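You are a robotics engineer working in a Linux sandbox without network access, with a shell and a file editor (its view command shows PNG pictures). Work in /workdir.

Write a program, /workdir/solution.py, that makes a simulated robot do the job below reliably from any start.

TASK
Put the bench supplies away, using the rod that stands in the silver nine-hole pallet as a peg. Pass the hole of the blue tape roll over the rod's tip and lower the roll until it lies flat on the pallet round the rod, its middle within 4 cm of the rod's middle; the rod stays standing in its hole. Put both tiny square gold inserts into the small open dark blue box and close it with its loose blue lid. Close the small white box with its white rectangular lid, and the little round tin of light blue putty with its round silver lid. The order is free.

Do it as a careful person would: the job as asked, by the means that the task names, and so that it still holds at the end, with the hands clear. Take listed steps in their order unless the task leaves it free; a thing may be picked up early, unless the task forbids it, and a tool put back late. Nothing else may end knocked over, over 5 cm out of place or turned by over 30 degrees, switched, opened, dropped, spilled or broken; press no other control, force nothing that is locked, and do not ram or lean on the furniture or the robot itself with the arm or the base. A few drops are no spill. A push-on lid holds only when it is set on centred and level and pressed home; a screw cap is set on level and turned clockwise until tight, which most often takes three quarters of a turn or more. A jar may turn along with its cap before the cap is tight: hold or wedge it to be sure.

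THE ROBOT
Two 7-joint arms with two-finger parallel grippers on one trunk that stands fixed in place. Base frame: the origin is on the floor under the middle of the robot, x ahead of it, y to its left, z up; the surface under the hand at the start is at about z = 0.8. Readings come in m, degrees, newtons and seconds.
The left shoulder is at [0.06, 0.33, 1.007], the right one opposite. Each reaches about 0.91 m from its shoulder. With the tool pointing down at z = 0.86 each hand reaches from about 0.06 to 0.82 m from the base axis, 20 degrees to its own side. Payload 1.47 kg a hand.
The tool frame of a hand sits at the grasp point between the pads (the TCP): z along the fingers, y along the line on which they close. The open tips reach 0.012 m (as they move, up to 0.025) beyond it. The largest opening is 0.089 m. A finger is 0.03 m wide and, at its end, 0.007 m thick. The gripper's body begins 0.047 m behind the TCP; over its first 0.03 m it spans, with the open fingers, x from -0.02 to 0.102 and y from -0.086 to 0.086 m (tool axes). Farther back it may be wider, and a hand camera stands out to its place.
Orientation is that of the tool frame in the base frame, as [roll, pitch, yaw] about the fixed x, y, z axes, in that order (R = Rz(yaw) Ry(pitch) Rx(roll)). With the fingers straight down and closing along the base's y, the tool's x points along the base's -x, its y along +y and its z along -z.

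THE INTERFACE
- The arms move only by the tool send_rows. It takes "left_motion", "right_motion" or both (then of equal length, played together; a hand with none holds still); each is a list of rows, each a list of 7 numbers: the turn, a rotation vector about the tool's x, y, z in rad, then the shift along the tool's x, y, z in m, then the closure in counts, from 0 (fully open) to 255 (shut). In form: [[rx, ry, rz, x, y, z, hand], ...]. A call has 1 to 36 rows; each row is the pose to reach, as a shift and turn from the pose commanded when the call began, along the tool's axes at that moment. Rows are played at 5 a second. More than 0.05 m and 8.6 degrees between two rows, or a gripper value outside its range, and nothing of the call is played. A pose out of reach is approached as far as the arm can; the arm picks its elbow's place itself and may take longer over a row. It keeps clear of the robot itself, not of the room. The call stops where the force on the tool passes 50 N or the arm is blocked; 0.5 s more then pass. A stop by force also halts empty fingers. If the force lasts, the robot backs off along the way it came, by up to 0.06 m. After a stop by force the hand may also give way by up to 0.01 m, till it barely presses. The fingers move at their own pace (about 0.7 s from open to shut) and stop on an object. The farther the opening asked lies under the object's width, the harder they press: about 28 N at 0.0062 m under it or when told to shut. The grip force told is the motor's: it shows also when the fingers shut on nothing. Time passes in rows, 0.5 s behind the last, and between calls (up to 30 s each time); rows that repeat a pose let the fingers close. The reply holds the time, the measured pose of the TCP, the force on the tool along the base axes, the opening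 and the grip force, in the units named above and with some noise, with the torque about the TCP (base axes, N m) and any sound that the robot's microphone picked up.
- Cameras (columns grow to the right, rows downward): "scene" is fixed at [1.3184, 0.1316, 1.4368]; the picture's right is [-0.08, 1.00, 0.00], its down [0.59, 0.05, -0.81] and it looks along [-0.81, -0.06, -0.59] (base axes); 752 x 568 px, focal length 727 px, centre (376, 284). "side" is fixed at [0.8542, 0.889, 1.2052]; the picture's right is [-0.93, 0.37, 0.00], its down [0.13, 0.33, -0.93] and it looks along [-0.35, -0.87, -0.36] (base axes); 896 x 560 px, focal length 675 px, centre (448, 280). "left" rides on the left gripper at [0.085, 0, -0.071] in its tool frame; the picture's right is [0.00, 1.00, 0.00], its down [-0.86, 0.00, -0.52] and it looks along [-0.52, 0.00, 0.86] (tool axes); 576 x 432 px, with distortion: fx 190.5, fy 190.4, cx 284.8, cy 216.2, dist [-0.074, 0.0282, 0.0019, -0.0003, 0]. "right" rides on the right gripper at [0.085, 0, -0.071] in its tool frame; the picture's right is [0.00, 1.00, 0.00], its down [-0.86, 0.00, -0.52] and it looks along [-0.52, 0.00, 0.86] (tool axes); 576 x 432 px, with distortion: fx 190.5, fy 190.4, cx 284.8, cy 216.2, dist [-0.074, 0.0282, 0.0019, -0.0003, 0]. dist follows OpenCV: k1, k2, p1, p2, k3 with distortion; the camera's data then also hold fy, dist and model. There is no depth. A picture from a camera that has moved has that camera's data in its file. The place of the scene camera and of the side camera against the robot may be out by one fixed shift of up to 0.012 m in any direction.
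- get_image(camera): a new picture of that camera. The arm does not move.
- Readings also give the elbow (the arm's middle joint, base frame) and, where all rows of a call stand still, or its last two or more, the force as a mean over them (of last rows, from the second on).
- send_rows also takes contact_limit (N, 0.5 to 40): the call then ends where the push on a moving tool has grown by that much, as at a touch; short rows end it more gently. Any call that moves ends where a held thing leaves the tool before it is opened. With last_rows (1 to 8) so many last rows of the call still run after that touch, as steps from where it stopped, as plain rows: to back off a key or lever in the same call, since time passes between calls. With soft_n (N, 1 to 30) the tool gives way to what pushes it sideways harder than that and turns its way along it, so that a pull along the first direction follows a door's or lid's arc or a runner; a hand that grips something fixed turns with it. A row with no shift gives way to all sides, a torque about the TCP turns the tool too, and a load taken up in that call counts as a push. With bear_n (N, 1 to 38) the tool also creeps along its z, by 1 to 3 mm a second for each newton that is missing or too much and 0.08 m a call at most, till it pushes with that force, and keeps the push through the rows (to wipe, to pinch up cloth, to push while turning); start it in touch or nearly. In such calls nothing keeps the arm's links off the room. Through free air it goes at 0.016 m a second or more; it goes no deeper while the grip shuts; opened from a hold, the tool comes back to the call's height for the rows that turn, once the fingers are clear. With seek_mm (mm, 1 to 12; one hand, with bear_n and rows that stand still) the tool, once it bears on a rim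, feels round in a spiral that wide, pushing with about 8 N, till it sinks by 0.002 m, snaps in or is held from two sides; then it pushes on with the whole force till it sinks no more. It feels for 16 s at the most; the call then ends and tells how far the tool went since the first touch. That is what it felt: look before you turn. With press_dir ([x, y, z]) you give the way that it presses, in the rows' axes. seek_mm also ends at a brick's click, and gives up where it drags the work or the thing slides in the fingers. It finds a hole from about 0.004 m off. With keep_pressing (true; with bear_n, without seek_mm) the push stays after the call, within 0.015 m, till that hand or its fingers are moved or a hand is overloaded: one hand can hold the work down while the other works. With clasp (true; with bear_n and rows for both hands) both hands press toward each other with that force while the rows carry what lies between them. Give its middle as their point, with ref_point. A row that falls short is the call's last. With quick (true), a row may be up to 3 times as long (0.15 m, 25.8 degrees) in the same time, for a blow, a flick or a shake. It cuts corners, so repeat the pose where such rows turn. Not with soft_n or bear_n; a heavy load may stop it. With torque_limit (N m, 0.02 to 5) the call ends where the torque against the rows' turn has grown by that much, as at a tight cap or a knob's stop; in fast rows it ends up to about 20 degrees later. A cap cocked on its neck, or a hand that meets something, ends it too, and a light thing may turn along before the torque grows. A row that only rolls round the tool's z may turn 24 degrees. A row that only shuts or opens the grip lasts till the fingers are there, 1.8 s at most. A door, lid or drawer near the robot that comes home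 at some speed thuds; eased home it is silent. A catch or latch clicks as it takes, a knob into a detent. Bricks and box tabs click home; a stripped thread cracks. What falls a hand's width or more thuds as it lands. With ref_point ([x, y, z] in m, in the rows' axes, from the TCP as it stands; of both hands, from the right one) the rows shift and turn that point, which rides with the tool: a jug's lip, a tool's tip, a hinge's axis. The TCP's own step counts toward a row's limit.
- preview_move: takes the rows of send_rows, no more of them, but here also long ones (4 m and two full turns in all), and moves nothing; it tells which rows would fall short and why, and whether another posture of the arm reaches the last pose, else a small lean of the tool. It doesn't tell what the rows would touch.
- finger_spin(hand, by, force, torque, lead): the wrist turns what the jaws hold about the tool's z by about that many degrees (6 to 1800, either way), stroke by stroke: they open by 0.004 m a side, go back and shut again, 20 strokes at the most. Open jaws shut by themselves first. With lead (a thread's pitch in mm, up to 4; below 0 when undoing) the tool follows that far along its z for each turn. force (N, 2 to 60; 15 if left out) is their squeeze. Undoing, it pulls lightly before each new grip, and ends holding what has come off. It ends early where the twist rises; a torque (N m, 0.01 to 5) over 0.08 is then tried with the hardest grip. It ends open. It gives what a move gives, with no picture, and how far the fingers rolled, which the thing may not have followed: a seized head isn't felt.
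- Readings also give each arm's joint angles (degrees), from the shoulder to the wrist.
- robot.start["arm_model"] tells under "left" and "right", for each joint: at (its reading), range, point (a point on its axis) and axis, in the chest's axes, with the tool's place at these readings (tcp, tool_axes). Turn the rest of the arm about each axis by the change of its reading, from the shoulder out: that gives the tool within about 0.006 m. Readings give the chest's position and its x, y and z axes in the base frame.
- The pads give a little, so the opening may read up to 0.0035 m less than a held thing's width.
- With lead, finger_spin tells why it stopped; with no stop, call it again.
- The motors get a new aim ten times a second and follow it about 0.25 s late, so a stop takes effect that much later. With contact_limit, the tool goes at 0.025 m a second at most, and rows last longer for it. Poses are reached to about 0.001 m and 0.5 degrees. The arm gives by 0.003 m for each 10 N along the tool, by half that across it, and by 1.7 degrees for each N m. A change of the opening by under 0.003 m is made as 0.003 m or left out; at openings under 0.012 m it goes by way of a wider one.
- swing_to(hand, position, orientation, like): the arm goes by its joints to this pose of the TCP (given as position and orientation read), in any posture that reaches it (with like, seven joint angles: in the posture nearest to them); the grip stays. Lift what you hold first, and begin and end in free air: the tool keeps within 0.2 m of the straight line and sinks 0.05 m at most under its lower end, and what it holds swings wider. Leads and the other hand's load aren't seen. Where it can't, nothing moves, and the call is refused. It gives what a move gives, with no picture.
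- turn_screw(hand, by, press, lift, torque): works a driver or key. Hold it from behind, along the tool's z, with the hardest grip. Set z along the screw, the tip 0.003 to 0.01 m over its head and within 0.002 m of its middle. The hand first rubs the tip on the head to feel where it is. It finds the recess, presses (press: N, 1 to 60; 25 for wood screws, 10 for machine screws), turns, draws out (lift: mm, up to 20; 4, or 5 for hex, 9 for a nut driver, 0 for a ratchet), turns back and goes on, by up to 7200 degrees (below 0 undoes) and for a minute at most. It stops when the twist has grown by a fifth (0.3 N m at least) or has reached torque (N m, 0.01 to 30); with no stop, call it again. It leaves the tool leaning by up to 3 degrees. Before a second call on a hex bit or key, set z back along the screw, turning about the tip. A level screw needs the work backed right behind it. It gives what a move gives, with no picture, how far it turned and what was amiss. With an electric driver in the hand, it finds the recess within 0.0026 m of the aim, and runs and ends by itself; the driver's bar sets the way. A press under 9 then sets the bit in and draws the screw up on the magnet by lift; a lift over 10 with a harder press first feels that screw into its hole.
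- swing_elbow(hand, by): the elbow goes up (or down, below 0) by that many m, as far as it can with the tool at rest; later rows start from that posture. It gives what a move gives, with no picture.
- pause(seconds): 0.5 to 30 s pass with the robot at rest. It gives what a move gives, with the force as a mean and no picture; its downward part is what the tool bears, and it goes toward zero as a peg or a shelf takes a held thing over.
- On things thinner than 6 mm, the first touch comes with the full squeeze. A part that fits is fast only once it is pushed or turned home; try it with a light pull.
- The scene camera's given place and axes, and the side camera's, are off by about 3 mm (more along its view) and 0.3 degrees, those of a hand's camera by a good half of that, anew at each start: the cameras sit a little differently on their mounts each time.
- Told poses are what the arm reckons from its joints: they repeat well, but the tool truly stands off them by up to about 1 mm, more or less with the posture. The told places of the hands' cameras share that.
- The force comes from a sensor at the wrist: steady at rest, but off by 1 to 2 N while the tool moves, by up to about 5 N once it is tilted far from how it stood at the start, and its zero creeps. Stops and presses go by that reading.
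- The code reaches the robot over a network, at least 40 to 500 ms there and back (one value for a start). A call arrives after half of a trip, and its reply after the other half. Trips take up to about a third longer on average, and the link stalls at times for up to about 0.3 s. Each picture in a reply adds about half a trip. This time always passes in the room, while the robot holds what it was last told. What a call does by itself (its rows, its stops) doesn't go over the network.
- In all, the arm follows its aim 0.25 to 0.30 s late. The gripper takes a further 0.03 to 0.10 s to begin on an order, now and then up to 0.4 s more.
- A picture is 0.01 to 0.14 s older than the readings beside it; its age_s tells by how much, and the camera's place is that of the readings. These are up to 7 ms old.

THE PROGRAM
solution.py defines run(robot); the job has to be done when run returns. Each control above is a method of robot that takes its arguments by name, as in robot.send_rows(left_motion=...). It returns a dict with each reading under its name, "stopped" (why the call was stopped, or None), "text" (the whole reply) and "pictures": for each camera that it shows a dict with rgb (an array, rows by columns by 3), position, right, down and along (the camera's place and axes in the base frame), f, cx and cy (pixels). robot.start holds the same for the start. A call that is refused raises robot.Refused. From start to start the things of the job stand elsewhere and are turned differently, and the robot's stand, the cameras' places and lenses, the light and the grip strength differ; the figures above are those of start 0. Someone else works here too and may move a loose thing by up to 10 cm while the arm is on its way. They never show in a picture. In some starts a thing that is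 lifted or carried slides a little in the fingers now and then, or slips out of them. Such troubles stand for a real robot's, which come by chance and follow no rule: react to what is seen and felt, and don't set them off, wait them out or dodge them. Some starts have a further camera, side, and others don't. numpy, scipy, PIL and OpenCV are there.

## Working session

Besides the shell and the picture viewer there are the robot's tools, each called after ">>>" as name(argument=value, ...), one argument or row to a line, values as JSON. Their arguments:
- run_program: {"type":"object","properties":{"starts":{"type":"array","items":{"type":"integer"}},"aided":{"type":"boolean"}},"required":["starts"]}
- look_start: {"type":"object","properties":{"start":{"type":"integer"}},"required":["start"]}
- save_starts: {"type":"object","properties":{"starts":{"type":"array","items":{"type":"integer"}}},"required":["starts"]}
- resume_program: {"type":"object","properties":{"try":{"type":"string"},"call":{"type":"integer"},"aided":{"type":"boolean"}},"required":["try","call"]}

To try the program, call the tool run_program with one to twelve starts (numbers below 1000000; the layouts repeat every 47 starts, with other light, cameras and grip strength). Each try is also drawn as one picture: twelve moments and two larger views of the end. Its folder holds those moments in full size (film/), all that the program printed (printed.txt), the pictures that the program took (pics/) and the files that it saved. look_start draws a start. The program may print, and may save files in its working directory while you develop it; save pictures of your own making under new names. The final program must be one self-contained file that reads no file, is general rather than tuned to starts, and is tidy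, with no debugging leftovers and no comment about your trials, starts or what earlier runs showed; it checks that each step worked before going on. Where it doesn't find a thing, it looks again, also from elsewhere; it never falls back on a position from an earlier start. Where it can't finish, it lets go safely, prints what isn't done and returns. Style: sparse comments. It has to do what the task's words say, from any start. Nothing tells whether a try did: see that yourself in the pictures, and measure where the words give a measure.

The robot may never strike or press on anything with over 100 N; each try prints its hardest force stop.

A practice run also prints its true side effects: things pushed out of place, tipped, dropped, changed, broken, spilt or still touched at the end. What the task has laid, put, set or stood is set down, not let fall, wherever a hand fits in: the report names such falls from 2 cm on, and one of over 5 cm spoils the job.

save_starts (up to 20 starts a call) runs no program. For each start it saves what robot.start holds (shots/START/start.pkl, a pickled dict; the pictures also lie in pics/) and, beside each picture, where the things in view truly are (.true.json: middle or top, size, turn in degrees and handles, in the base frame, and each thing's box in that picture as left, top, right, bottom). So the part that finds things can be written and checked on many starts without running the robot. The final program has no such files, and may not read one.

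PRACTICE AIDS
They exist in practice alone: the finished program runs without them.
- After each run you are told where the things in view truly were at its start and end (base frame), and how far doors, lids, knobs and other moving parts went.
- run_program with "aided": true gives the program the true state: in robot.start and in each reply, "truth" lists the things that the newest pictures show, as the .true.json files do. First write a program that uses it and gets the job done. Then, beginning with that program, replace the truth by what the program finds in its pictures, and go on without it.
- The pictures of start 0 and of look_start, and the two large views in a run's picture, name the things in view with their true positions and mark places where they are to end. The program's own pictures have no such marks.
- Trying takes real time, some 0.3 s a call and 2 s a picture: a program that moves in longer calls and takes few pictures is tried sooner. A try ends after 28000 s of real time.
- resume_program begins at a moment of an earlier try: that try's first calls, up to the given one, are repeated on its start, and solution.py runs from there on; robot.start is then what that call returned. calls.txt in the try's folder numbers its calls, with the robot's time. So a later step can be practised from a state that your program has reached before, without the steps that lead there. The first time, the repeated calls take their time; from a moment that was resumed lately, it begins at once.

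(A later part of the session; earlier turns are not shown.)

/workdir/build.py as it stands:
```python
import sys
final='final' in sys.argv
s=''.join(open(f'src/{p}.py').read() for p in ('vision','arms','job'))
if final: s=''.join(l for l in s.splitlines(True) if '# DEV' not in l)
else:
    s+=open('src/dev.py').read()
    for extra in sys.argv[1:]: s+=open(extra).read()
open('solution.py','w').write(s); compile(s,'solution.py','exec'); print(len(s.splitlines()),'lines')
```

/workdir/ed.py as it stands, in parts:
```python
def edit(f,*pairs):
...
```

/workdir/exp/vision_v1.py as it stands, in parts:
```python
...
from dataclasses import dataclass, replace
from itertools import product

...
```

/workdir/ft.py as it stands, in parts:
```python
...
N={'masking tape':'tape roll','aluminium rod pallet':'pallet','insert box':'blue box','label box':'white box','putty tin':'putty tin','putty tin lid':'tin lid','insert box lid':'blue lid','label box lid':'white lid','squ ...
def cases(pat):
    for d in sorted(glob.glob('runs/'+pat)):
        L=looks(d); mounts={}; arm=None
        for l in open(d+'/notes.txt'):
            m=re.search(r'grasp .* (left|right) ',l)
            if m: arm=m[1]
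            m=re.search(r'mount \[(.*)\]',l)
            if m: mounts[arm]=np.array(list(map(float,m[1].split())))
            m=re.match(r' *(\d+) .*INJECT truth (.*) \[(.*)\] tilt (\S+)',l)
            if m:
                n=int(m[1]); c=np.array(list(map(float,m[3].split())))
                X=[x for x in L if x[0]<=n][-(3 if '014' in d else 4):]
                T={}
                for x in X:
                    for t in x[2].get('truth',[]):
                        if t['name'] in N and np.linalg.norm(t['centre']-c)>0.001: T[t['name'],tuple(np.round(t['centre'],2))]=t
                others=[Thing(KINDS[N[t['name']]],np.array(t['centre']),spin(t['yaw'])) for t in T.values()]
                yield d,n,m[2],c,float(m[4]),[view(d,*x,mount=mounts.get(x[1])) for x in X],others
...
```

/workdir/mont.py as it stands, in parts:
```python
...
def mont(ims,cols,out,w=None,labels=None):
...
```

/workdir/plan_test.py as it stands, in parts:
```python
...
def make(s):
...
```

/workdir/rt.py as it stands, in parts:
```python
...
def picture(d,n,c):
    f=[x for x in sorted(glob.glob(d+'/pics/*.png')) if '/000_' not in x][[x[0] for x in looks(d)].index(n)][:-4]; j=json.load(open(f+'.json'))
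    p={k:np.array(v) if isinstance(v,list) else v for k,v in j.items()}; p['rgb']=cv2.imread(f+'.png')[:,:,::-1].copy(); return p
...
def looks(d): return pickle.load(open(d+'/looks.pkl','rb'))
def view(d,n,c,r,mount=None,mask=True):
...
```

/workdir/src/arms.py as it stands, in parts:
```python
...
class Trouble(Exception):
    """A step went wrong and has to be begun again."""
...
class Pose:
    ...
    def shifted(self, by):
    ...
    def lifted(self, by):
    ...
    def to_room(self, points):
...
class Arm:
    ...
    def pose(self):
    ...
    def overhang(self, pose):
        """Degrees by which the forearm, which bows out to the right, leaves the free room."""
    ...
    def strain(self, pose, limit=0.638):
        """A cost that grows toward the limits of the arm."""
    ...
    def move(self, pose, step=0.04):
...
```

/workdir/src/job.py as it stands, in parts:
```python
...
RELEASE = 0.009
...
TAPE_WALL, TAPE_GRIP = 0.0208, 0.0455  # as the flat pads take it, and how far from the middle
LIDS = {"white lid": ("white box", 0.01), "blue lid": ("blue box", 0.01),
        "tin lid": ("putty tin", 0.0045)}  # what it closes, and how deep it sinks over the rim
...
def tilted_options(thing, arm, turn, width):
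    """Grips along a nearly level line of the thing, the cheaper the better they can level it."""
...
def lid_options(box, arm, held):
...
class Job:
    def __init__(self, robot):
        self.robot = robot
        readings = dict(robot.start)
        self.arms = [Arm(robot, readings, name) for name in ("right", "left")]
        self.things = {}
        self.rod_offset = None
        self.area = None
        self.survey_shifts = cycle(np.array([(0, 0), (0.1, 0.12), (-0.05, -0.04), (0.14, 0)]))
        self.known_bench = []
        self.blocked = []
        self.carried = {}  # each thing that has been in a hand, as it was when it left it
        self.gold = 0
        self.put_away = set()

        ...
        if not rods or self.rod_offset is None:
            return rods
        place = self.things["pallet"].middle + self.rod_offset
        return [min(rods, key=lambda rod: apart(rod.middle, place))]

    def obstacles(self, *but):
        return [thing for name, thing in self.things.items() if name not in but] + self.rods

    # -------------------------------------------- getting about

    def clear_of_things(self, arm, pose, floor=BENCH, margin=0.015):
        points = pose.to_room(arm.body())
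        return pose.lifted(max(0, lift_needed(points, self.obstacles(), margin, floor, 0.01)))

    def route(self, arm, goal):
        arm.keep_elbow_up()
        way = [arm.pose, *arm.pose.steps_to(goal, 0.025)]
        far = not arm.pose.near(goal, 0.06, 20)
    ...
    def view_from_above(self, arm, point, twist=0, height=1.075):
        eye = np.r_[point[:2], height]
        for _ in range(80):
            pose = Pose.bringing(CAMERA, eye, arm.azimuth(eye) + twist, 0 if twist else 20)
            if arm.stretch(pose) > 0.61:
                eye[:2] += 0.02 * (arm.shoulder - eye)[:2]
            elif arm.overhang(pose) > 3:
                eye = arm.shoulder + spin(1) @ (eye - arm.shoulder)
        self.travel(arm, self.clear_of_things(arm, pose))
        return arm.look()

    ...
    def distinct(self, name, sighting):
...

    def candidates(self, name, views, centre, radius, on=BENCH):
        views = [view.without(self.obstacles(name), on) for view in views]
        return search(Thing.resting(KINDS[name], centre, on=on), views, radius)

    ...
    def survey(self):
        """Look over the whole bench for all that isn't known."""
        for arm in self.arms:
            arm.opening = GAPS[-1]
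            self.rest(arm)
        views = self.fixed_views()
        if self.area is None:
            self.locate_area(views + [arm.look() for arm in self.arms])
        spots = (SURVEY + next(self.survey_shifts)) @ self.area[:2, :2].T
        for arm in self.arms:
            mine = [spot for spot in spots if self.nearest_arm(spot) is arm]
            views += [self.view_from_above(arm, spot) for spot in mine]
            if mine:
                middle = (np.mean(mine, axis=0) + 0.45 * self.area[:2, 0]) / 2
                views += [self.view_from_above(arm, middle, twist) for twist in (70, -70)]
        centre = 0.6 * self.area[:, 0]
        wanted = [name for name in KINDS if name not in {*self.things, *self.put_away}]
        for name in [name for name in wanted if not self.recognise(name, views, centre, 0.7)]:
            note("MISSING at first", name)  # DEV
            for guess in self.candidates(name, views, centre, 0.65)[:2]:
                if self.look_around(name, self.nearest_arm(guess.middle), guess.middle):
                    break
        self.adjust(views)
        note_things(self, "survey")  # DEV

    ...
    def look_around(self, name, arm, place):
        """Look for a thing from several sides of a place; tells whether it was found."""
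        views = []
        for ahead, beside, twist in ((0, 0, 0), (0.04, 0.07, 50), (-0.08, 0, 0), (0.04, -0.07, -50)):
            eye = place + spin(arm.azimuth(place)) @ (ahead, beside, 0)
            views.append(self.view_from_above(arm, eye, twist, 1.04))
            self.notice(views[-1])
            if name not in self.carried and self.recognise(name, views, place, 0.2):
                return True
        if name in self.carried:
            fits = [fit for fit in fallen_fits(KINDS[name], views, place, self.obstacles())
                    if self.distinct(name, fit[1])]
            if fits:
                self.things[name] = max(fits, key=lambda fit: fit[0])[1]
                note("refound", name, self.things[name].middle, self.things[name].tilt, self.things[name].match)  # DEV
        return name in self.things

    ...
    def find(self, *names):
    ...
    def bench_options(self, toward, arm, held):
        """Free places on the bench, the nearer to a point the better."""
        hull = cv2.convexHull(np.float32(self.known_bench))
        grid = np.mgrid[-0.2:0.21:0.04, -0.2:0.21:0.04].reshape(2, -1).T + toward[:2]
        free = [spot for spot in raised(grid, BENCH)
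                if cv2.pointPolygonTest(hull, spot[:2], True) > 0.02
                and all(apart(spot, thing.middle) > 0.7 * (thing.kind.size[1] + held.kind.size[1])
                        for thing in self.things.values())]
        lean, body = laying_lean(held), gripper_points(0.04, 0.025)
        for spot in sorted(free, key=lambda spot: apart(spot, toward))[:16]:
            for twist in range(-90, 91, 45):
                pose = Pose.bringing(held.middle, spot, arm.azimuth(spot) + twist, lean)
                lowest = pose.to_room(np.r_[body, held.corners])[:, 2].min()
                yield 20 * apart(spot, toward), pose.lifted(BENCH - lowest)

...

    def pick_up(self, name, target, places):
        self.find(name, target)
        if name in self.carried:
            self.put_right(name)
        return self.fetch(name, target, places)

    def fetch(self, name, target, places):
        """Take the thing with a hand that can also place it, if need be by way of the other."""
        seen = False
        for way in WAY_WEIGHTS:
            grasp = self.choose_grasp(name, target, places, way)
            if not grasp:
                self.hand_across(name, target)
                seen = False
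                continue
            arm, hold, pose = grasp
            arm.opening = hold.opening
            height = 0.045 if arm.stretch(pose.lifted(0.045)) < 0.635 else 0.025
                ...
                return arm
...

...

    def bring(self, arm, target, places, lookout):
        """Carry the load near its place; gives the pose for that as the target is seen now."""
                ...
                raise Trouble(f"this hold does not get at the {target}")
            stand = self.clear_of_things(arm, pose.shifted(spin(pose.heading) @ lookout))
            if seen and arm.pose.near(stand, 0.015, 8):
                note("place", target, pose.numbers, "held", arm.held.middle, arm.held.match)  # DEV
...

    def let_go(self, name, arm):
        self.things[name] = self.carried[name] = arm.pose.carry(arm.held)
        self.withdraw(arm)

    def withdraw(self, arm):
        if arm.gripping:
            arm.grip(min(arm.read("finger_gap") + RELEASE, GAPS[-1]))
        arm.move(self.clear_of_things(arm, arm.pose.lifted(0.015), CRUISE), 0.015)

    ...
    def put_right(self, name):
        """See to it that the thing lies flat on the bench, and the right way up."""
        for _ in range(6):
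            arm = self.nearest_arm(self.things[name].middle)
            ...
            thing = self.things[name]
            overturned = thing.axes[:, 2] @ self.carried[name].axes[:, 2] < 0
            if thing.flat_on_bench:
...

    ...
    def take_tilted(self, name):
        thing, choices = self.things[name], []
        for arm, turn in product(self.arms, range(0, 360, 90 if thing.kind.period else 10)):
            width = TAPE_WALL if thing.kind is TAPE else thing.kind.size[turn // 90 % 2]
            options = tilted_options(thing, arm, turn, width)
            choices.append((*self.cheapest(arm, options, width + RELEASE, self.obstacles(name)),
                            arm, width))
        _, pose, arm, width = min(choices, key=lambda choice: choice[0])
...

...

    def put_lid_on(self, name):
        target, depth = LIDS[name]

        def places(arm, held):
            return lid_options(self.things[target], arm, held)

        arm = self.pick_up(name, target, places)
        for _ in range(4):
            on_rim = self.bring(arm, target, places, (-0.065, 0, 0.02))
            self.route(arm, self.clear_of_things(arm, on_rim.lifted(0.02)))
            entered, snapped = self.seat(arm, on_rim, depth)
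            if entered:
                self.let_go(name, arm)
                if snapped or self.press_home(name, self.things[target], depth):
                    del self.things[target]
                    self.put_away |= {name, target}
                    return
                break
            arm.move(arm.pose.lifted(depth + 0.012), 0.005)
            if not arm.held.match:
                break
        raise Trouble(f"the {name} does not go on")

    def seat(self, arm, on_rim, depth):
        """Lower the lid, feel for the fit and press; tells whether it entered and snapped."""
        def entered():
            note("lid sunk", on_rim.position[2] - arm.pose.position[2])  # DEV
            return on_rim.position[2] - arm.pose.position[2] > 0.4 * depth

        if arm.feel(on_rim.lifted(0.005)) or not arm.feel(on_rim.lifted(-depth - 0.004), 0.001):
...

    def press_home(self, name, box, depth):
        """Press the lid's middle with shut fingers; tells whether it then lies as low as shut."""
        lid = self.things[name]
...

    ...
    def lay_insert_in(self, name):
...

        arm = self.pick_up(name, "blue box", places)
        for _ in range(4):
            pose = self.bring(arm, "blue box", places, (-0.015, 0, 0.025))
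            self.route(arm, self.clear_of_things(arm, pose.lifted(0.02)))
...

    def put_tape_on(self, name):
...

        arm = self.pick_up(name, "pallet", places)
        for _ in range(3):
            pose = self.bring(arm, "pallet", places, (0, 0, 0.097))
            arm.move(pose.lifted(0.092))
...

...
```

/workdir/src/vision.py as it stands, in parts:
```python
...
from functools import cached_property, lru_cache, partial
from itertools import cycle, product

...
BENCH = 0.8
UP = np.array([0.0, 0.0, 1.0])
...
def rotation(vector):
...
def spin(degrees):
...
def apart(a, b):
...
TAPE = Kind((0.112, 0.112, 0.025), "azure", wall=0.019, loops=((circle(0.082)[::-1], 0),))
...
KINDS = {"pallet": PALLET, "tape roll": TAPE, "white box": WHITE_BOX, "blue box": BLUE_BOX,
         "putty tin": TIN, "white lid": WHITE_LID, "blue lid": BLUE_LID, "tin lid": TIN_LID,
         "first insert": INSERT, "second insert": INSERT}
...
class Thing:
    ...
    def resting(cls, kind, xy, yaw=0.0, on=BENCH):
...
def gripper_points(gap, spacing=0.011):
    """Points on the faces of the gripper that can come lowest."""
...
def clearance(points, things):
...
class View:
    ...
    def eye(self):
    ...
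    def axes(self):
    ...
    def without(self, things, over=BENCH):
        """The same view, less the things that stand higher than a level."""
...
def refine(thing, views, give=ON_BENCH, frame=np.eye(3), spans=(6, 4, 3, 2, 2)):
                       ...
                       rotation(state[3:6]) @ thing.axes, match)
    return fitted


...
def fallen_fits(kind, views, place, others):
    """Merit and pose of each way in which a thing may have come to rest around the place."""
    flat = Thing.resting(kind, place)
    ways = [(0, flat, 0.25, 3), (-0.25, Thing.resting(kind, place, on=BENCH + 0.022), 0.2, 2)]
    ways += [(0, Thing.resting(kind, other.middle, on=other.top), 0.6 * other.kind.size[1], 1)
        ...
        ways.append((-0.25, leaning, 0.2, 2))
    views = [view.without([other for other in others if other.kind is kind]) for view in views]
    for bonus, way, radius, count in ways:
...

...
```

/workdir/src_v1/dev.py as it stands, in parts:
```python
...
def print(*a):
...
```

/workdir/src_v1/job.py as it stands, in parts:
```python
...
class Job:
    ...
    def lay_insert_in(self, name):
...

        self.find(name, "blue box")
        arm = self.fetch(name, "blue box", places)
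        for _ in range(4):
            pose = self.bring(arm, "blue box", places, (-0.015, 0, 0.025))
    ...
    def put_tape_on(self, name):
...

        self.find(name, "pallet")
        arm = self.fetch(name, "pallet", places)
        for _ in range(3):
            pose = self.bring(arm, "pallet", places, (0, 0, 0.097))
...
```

```bash
cd /workdir && python3 sq.py 019
```

```text
start18 54:slip 84:slip 115:slip <white> refit <tin> 192:slip 196:moved tin lid .0087 <first> 230:moved tin lid .0072 243:slip 256:SEE None t180 z.8040] 256: second insert is not to be seen 296:MISSING at first second in 308:SEE None t40 z.8080] 320:SEE None t40 z.8080] <second> 332:slip s <blue> <tape> end 396 592.8s elbow -.4170
start21 57:slip 70:SEE None t0 z.8400] 70: white lid is not to be seen 120:SEE None t0 z.8400] 120: white lid is not to be seen 157:MISSING at first white lid 169:SEE None t0 z.8400] 170:reach 170:SEE None t0 z.8400] 170: left arm did not get there <tin> refit <first> 235:slip 241:moved tape roll .0940 t180 265:slip 280:SEE .0399 t0 z.8040] <second> s <blue> 344:slip <tape> 414:MISSING at first white lid 426:SEE None t0 z.8400] 438:SEE None t0 z.8400] 438: white lid was not found 475:MISSING at first white lid 487:SEE None t0 z.8400] 499:SEE None t0 z.8400] 499: white lid was not found 548:SEE None t0 z.8400] 548: white lid is not to be seen 585:MISSING at first white lid 597:SEE None t0 z.8400] 598:reach 598:SEE None t0 z.8400] 598: left arm did not get there 635:MISSING at first white lid 647:SEE None t0 z.8400] 659:SEE None t0 z.8400] 659: white lid was not found 696:MISSING at first white lid 708:SEE None t0 z.8400] 720:SEE None t0 z.8400] 720: white lid was not found 769:SEE None t0 z.8400] 769: white lid is not to be seen 806:MISSING at first white lid 818:SEE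 None t0 z.8400] 819:reach 819:SEE None t0 z.8400] 819: left arm did not get there 822: white lid end 822 1266.1s elbow -.3449
start25 55:slip s s 116:press home .0019 True <white> s <tin> <first> 177:slip refit 240:MISSING at first second in 252:SEE None t0 z.8040] <second> refit s <blue> 284:slip 299: no hand gets at tape roll 312: no hand gets at tape roll 325: no hand gets at tape roll 338: no hand gets at tape roll 351: no hand gets at tape roll 364: no hand gets at tape roll 377: no hand gets at tape roll 390: no hand gets at tape roll 403: no hand gets at tape roll 416: no hand gets at tape roll 429: no hand gets at tape roll 432: tape roll end 432 890.4s elbow -.3780
start26 s <white> 74:slip t19 gt12/-7 131:slip 160:>> send_rows {} {'heard': 'thud, thud'} 161:slip 174:SEE None t0 z.8040] 174: tin lid is not to be seen <first> 211:slip refit <second> 263:slip 277:SEE None t0 z.8430] 277: blue lid is not to be seen 314:MISSING at first blue lid 326:SEE None t0 z.8430] 338:SEE None t0 z.8430] 338:MISSING at first tin lid 350:SEE None t0 z.8040] 351:reach 351:SEE None t0 z.8040] 351: left arm did not get there 388:MISSING at first blue lid 400:SEE None t0 z.8430] 412:SEE None t0 z.8430] 412:MISSING at first tin lid 424:SEE None t0 z.8040] 425:reach 425:SEE None t0 z.8040] 425: left arm did not get there 440:slip t42 gt-12/28 456: something is in way at tape roll 469:SEE None t20 z.8700] 469: tape roll is not to be seen 506:MISSING at first tape roll 520:SEE None t20 z.8700] 532:SEE None t20 z.8700] 532:MISSING at first blue lid 534:reach 535:reach 535:SEE None t0 z.8430] 535: right arm did not get there 573:MISSING at first tape roll 585:SEE None t20 z.8700] 588:LEANT  to 65 N': ''} 588:SEE None t20 z.8700] 588: right arm did not get there 625:MISSING at first tape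 roll 637:SEE None t20 z.8700] t20 651:MISSING at first tin lid 665:SEE None t0 z.8040] 677:SEE None t0 z.8040] 677: tin lid was not found 714:MISSING at first tin lid 726:SEE None t0 z.8040] 727:reach 727:SEE None t0 z.8040] 727: left arm did not get there 764:MISSING at first tin lid 776:SEE None t0 z.8040] 777:reach 777:SEE None t0 z.8040] 777: left arm did not get there 790:SEE None t0 z.8430] 790: blue lid is not to be seen 827:MISSING at first blue lid 834:reach 834:SEE None t0 z.8430] 834: left arm did not get there 871:MISSING at first tin lid 883:SEE None t0 z.8040] 895:SEE None t0 z.8040] 907:SEE None t0 z.8430] 907: blue lid is not to be seen 944:MISSING at first tin lid 956:SEE None t0 z.8040] 957:reach 957:SEE None t0 z.8040] 957: left arm did not get there 972:SEE None t20 z.8700] 972: tape roll is not to be seen 1009:MISSING at first tape roll 1021:SEE None t20 z.8700] 1035:SEE None t20 z.8700] 1035:MISSING at first tin lid 1049:SEE None t0 z.8040] 1061:SEE None t0 z.8040] 1061: tape roll was not found 1098:MISSING at first tape roll 1101:LEANT  to 27 N': ''} 1101:SEE None t20 z.8700] 1101: right arm did not get there 1138:MISSING at first tape roll 1150:SEE None t20 z.8700] 1164:SEE None t20 z.8700] 1164:MISSING at first tin lid 1178:SEE None t0 z.8040] 1179:reach 1179:SEE None t0 z.8040] 1179: left arm did not get there 1216:MISSING at first tape roll 1228:SEE None t20 z.8700] 1231:LEANT  to 25 N': ''} 1231:SEE None t20 z.8700] 1231: right arm did not get there 1268:MISSING at first tape roll 1280:SEE None t20 z.8700] 1294:SEE None t20 z.8700] 1294:MISSING at first tin lid 1308:SEE None t0 z.8040] 1309:reach 1309:SEE None t0 z.8040] 1309: left arm did not get there 1346:MISSING at first tape roll 1349:LEANT  to 19 N': ''} 1349:SEE None t20 z.8700] 1349: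 right arm did not get there 1386:MISSING at first tape roll 1398:SEE None t20 z.8700] t20 1412:MISSING at first tin lid 1426:SEE None t0 z.8040] 1427:reach 1427:SEE None t0 z.8040] 1427: left arm did not get there 1440:SEE None t0 z.8430] 1440: blue lid is not to be seen 1477:MISSING at first tin lid 1490:SEE None t0 z.8040] 1491:reach 1491:SEE None t0 z.8040] 1491: left arm did not get there 1504:SEE None t0 z.8430] 1504: blue lid is not to be seen 1541:MISSING at first tin lid 1553:SEE None t0 z.8040] 1567:SEE None t0 z.8040] 1581:SEE None t0 z.8430] 1581: blue lid is not to be seen 1596:SEE None t20 z.8700] 1596: tape roll is not to be seen 1633:MISSING at first tape roll 1636:LEANT  to 24 N': ''} 1636:SEE None t20 z.8700] 1636: right arm did not get there 1673:MISSING at first tape roll 1685:SEE None t20 z.8700] t20 1699:MISSING at first blue lid 1713:SEE None t0 z.8430] 1725:SEE None t0 z.8430] 1725:MISSING at first tin lid 1726:reach 1726:SEE None t0 z.8040] 1726: left arm did not get there 1741:SEE None t20 z.8700] 1741: tape roll is not to be seen 1744: tin lid, blue lid, tape roll end 1744 2642.9s elbow -.5140
```

```bash
cd /workdir && grep -E "^ *(15[0-9]|160) " runs/019_start26/notes.txt | cut -c1-120 | tail -4; grep -E "^ *(298|299) " runs/019_start25/notes.txt | cut -c1-120 | head -2;  grep -E "^ *(280) " runs/019_start21/notes.txt | cut -c1-120 | head -2; grep -E "^ *(28[1-9]|29[0-9]|30[0-9]) " runs/019_start21/notes.txt | cut -c1-100 | head -8; python3 - <<'E'
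import pickle,numpy as np
A=dict(pickle.load(open('runs/019_start26/all.pkl','rb')))
for n,h in ((160,'right'),(351,'left'),(534,'right'),(588,'right'),(834,'left'),(1101,'right')): print(n,*[np.round(A[n][h+'_'+k],2 if k in('position','elbow') else 0).tolist() for k in('position','orientation','joint angles','elbow')])
from rt import *
d='runs/019_start26'; L=[x for x in looks(d) if x[0] in (165,460,463)]
ims=[picture(d,n,c)['rgb'][:,:,::-1] for n,c,r in L]
mont(ims,3,'v/a.png',440,[x[0] for x in L])
E
```

```text
157 265.8    touch .0003
159 268.2    gap .0444 mount [-.0015 .0005 -.0009 .0013 .0002 -.0014]
159 268.2 INJECT row 8 of 9 first
160 271.1   >> send_rows {}  {'heard': 'thud, thud'}
299 621.7 refound tape roll [.4758 -.0800 .8771] 1 .6812
299 621.7 INJECT truth tape roll [.4760 -.0810 .8770] tilt 0 err .0010
280 429.5 refound second insert [.5587 .0959 .8024] 0 1.000
280 429.5 INJECT truth second insert [.5190 .1000 .8040] tilt 0 err .0399
286 442.4 grasp second insert right [.5702 .0954 .8254 -8.6 .0000] .0127 [-.0120 -.0000 .0230]
290 447.9    close 1.000 [.0000 .0000 .0000] True
291 450.1    touch .0005
293 452.1    gap .0128 mount [.0016 -.0003 .0022 .0016 .0004 .0011]
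298 458.9 place blue box [.5251 .1002 .8683 74.8 24.0] held [-.0127 .0003 .0230] 1.000
298 458.9    err load [.0018 .0001 .0001] box [-.0000 .0001 -.0016] tilt 24 24.0
298 458.9 elbow [.1500 -.0924 .2399]
299 460.6   >> swing_elbow {}  {'right hand out of reach, approached as far as the arm can': 'row 1'
160 [0.31, -0.13, 0.85] [180.0, 0.0, 40.0] [-3.0, -26.0, 44.0, 156.0, 25.0, 46.0, -20.0] [-0.03, -0.29, 1.29]
351 [0.2, 0.27, 0.94] [-180.0, -18.0, -33.0] [6.0, -109.0, 4.0, 178.0, 12.0, 94.0, -25.0] [-0.23, 0.36, 0.96]
534 [0.22, -0.32, 0.95] [180.0, -20.0, 0.0] [16.0, -107.0, -6.0, 178.0, -11.0, 90.0, 15.0] [-0.22, -0.42, 0.97]
588 [0.07, -0.15, 0.99] [178.0, -15.0, 87.0] [42.0, -94.0, 21.0, 165.0, 30.0, 95.0, -37.0] [-0.17, -0.51, 1.03]
834 [0.13, 0.22, 0.95] [-180.0, -14.0, -35.0] [50.0, -102.0, 11.0, 174.0, 7.0, 95.0, 16.0] [-0.14, 0.55, 1.0]
1101 [0.07, -0.16, 0.99] [179.0, -15.0, 86.0] [41.0, -94.0, 19.0, 166.0, 30.0, 96.0, -38.0] [-0.17, -0.51, 1.04]
```

View /workdir/v/a.png

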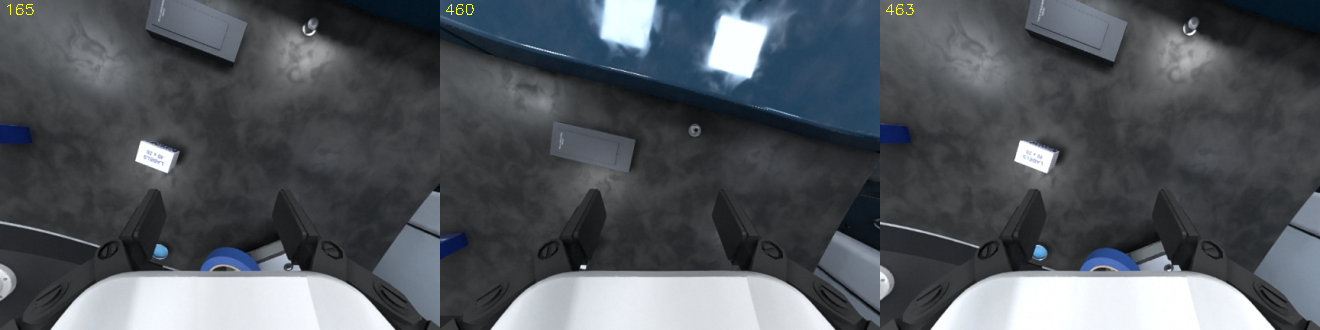

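```bash
cd /workdir && for s in 25 26 21; do ls runs/019_start$s/pics/*.png | wc -l; done; ls runs/019_start26/pics/*.png | sed -n '5,7p;$p'; cat > /tmp/t.py <<'E'
from ft import *
print([len(looks('runs/019_start%d'%s)) for s in (25,26,21)])
from plan_test import make
j=make(25); j.things['tape roll']=t=Thing(TAPE,np.array([.4758,-.08,.8771]),rotation([0.015,0,0]))
a=j.arms[0]
for turn in range(0,360,60):
    print(turn,[(round(c,1),round(a.strain(p),1),round(1000*clearance(p.to_room(gripper_points(0.03)),j.obstacles('tape roll')),1)) for c,p in tilted_options(t,a,turn,TAPE_WALL) if p.lean==0].__repr__().replace('np.float64',''))
E
python3 build.py; python3 - < /tmp/t.py
```

```text
111
518
241
runs/019_start26/pics/004_scene.png
runs/019_start26/pics/005_side.png
runs/019_start26/pics/007_right.png
runs/019_start26/pics/999_left.png
1575 lines
[107, 514, 237]
0 [((0.0), (0.3), (4.4)), ((0.0), (0.3), (4.4))]
60 [((0.0), (1.1), (5.0)), ((0.0), (1.2), (-2.5))]
120 [((0.0), inf, (5.0)), ((0.0), inf, (3.8))]
180 [((0.0), (1.3), (4.4)), ((0.0), (1.2), (4.4))]
240 [((0.0), (0.3), (-2.5)), ((0.0), (0.3), (5.0))]
300 [((0.0), (0.0), (3.8)), ((0.0), (0.0), (5.0))]
```

```bash
cd /workdir && python3 - <<'E'
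from ed import edit
edit('rt.py',("sorted(glob.glob(d+'/pics/*.png'))","sorted(glob.glob(d+'/pics/*.png'),key=lambda f:int(os.path.basename(f).split('_')[0]))"))
edit('src/vision.py',
('''                return fitted
    return None''','''                return replace(fitted, middle=np.r_[fitted.middle[:2], guess.middle[2]])
    return None'''),
(('    flat = Thing.resting(kind, place)\n','    views = [view.without([other'),'''    flat, axes = Thing.resting(kind, place), np.eye(3)[:1 + kind.period // 180]
    ways = [(0, flat, 0.25, 3), (-0.25, Thing.resting(kind, place, on=BENCH + 0.022), 0.2, 2)]
    for tilt, axis in product((18, 32, 46, 59, 74, 90), axes):
        turned = replace(flat, axes=rotation(np.radians(tilt) * axis))
        leaning = replace(turned, middle=turned.middle + (BENCH - turned.bottom) * UP)
        ways.append((-0.25, leaning, 0.2, 2))
    for other, turn in product(others, (0 * UP, *0.35 * axes)):
        if apart(other.middle, place) < 0.25 and other.kind.size[0] > 0.02:
            perched = replace(Thing.resting(kind, other.middle, on=other.top), axes=rotation(turn))
            ways.append((-0.1, perched, 0.75 * other.kind.size[1], 1))
'''),
('import cycle, product','import product'))
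edit('src/job.py',
('''        self.survey_shifts = cycle(np.array([(0, 0), (0.1, 0.12), (-0.05, -0.04), (0.14, 0)]))
''','''        self.survey_shifts = [(0, 0), (0.1, 0.12), (-0.05, -0.04), (0.14, 0)] * 2
'''),
('''        """Look over the whole bench for all that isn't known."""
''','''        """Look over the whole bench, from other places each time, for all that isn't known."""
        if not self.survey_shifts:
            return
'''),
('next(self.survey_shifts)','self.survey_shifts.pop(0)'),
('''        eye = np.r_[point[:2], height]
''','''        eye = self.area @ np.maximum(np.r_[point[:2], height] @ self.area, (0.4, -1, 0))
'''),
('''            elif arm.overhang(pose) > 3:''','''            elif apart(pose.wrist, arm.shoulder) < 0.24:
                eye[:2] -= 0.02 * (arm.shoulder - eye)[:2]
            elif arm.overhang(pose) > 3:'''),
('''            fits = [fit for fit in fallen_fits(KINDS[name], views, place, self.obstacles())
                    if self.distinct(name, fit[1])]
''','''            fits = [(merit - 0.3 * self.seated(name, fit), fit)
                    for merit, fit in fallen_fits(KINDS[name], views, place, self.obstacles())
                    if self.distinct(name, fit) or self.seated(name, fit)]
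'''),
('''    def candidates(self''','''    def seated(self, name, lid):
        box = name in LIDS and self.things.get(LIDS[name][0])
        return bool(box and apart(lid.middle, box.middle) < 0.005 and lid.tilt < 15
                    and lid.bottom < box.top - 0.003 < lid.top)

    def candidates(self'''),
('''    # -------------------------------------------- getting about
''','''    def inland(self, point):
        """How far the point lies inside the part of the bench where things have been seen."""
        return cv2.pointPolygonTest(cv2.convexHull(np.float32(self.known_bench)), point[:2], True)

    # -------------------------------------------- getting about
'''),
('''        hull = cv2.convexHull(np.float32(self.known_bench))
        grid''','        grid'),
('cv2.pointPolygonTest(hull, spot[:2], True) > 0.02','self.inland(spot) > 0.02'),
(('    def pick_up(self','    def fetch('),''),
('def bring(self, arm, target, places, lookout):','def bring(self, arm, target, places, back, up):'),
('''            stand = self.clear_of_things(arm, pose.shifted(spin(pose.heading) @ lookout))
''','''            stand = self.clear_of_things(arm, self.lookout(arm, pose.lifted(up), back))
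'''),
('''    def let_go(self''','''    def lookout(self, arm, pose, back):
        """The pose drawn back, or else aside so that the load stays over the bench."""
        poses = [pose.shifted(-back * spin(pose.heading + turn)[:, 0])
                 for turn in (0, 35, -35, 65, -65, 90, -90)]
        return max(poses, key=lambda pose: min(self.inland(pose.to_room(arm.held.middle)), -0.01))

    def let_go(self'''),
('''        """See to it that the thing lies flat on the bench, and the right way up."""
''','''        """See to it that a thing that has been handled lies flat and the right way up."""
        if name not in self.carried:
            return
'''),
('''            overturned = thing.axes[:, 2] @''','''            if self.seated(name, thing):
                return
            overturned = thing.axes[:, 2] @'''),
('''        thing, choices = self.things[name], []
''','''        thing, choices = self.things[name], []
        around = [other for other in self.obstacles(name) if other.top > thing.bottom + 0.004]
'''),
('''width + RELEASE, self.obstacles(name)),
                            arm, width))''','''width + RELEASE, around), arm, width))'''),
(('    def put_lid_on(self','    def seat('),'''    def put_lid_on(self, name):
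        target, depth = LIDS[name]
        self.find(name, target)
        self.put_right(name)
        snapped = not self.seated(name, self.things[name]) and self.lay_lid_on(name, target, depth)
        if not snapped:
            self.press_home(name, self.things[target], depth)
        del self.things[target]
        self.put_away |= {name, target}

    def lay_lid_on(self, name, target, depth):
        """Tells whether the lid was heard to snap home."""
        def places(arm, held):
            return lid_options(self.things[target], arm, held)

        arm = self.fetch(name, target, places)
        for _ in range(4):
            on_rim = self.bring(arm, target, places, 0.06, 0.02)
            self.route(arm, self.clear_of_things(arm, on_rim.lifted(0.02)))
            entered, snapped = self.seat(arm, on_rim, depth)
            if entered:
                self.let_go(name, arm)
                return snapped
            arm.move(arm.pose.lifted(depth + 0.012), 0.005)
            if not arm.held.match:
                break
        raise Trouble(f"the {name} does not go on")

'''),
('''shut fingers; tells whether it then lies as low as shut."""''','''shut fingers, and feel that it lies as low as shut."""'''),
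('''        self.withdraw(arm)
        return home
''','''        self.withdraw(arm)
        if height <= -0.004:
            del self.things[name]
        if not home:
            raise Trouble(f"the {name} is not shut")
'''),
('''        arm = self.pick_up(name, "blue box", places)''','''        self.find(name, "blue box")
        self.put_right(name)
        arm = self.fetch(name, "blue box", places)'''),
('''        arm = self.pick_up(name, "pallet", places)''','''        self.find(name, "pallet")
        self.put_right(name)
        arm = self.fetch(name, "pallet", places)'''),
('(-0.015, 0, 0.025))','0.015, 0.025)'),('(0, 0, 0.097))','0, 0.097)'))
E
python3 build.py; cat > /tmp/t.py <<'E'
from ft import *
ims=[]
for d,n,name,c,tilt,views,others in cases('019_start2[156]'):
    if (d[-2:],n) not in (('21',70),('21',120),('26',277),('26',790),('26',469),('26',972),('25',299)): continue
    F=sorted(fallen_fits(KINDS[name],views,c,others),key=lambda f:-f[0])[:3]
    print(d[-2:],n,name,['%.2f d%.0f z%.0f t%d'%(f.match,1000*apart(f.middle,c),1000*(f.middle[2]-c[2]),f.tilt) for m,f in F])
E
sed -i 's/^def cases(pat):/def cases(pat,only=None):/; s/^            if m:\n                n=/XX/' ft.py; python3 - < /tmp/t.py
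```

```text
1606 lines
21 70 white lid ['0.92 d1 z0 t1', '0.92 d1 z0 t1', '0.86 d2 z4 t25']
21 120 white lid ['0.76 d17 z15 t27']
25 299 tape roll []
26 277 blue lid ['0.86 d0 z-1 t1', '0.85 d1 z4 t21', '0.85 d0 z1 t7']
26 469 tape roll ['0.98 d1 z0 t21']
26 790 blue lid ['0.85 d0 z0 t1', '0.82 d0 z0 t5', '0.81 d0 z4 t22']
26 972 tape roll []
```

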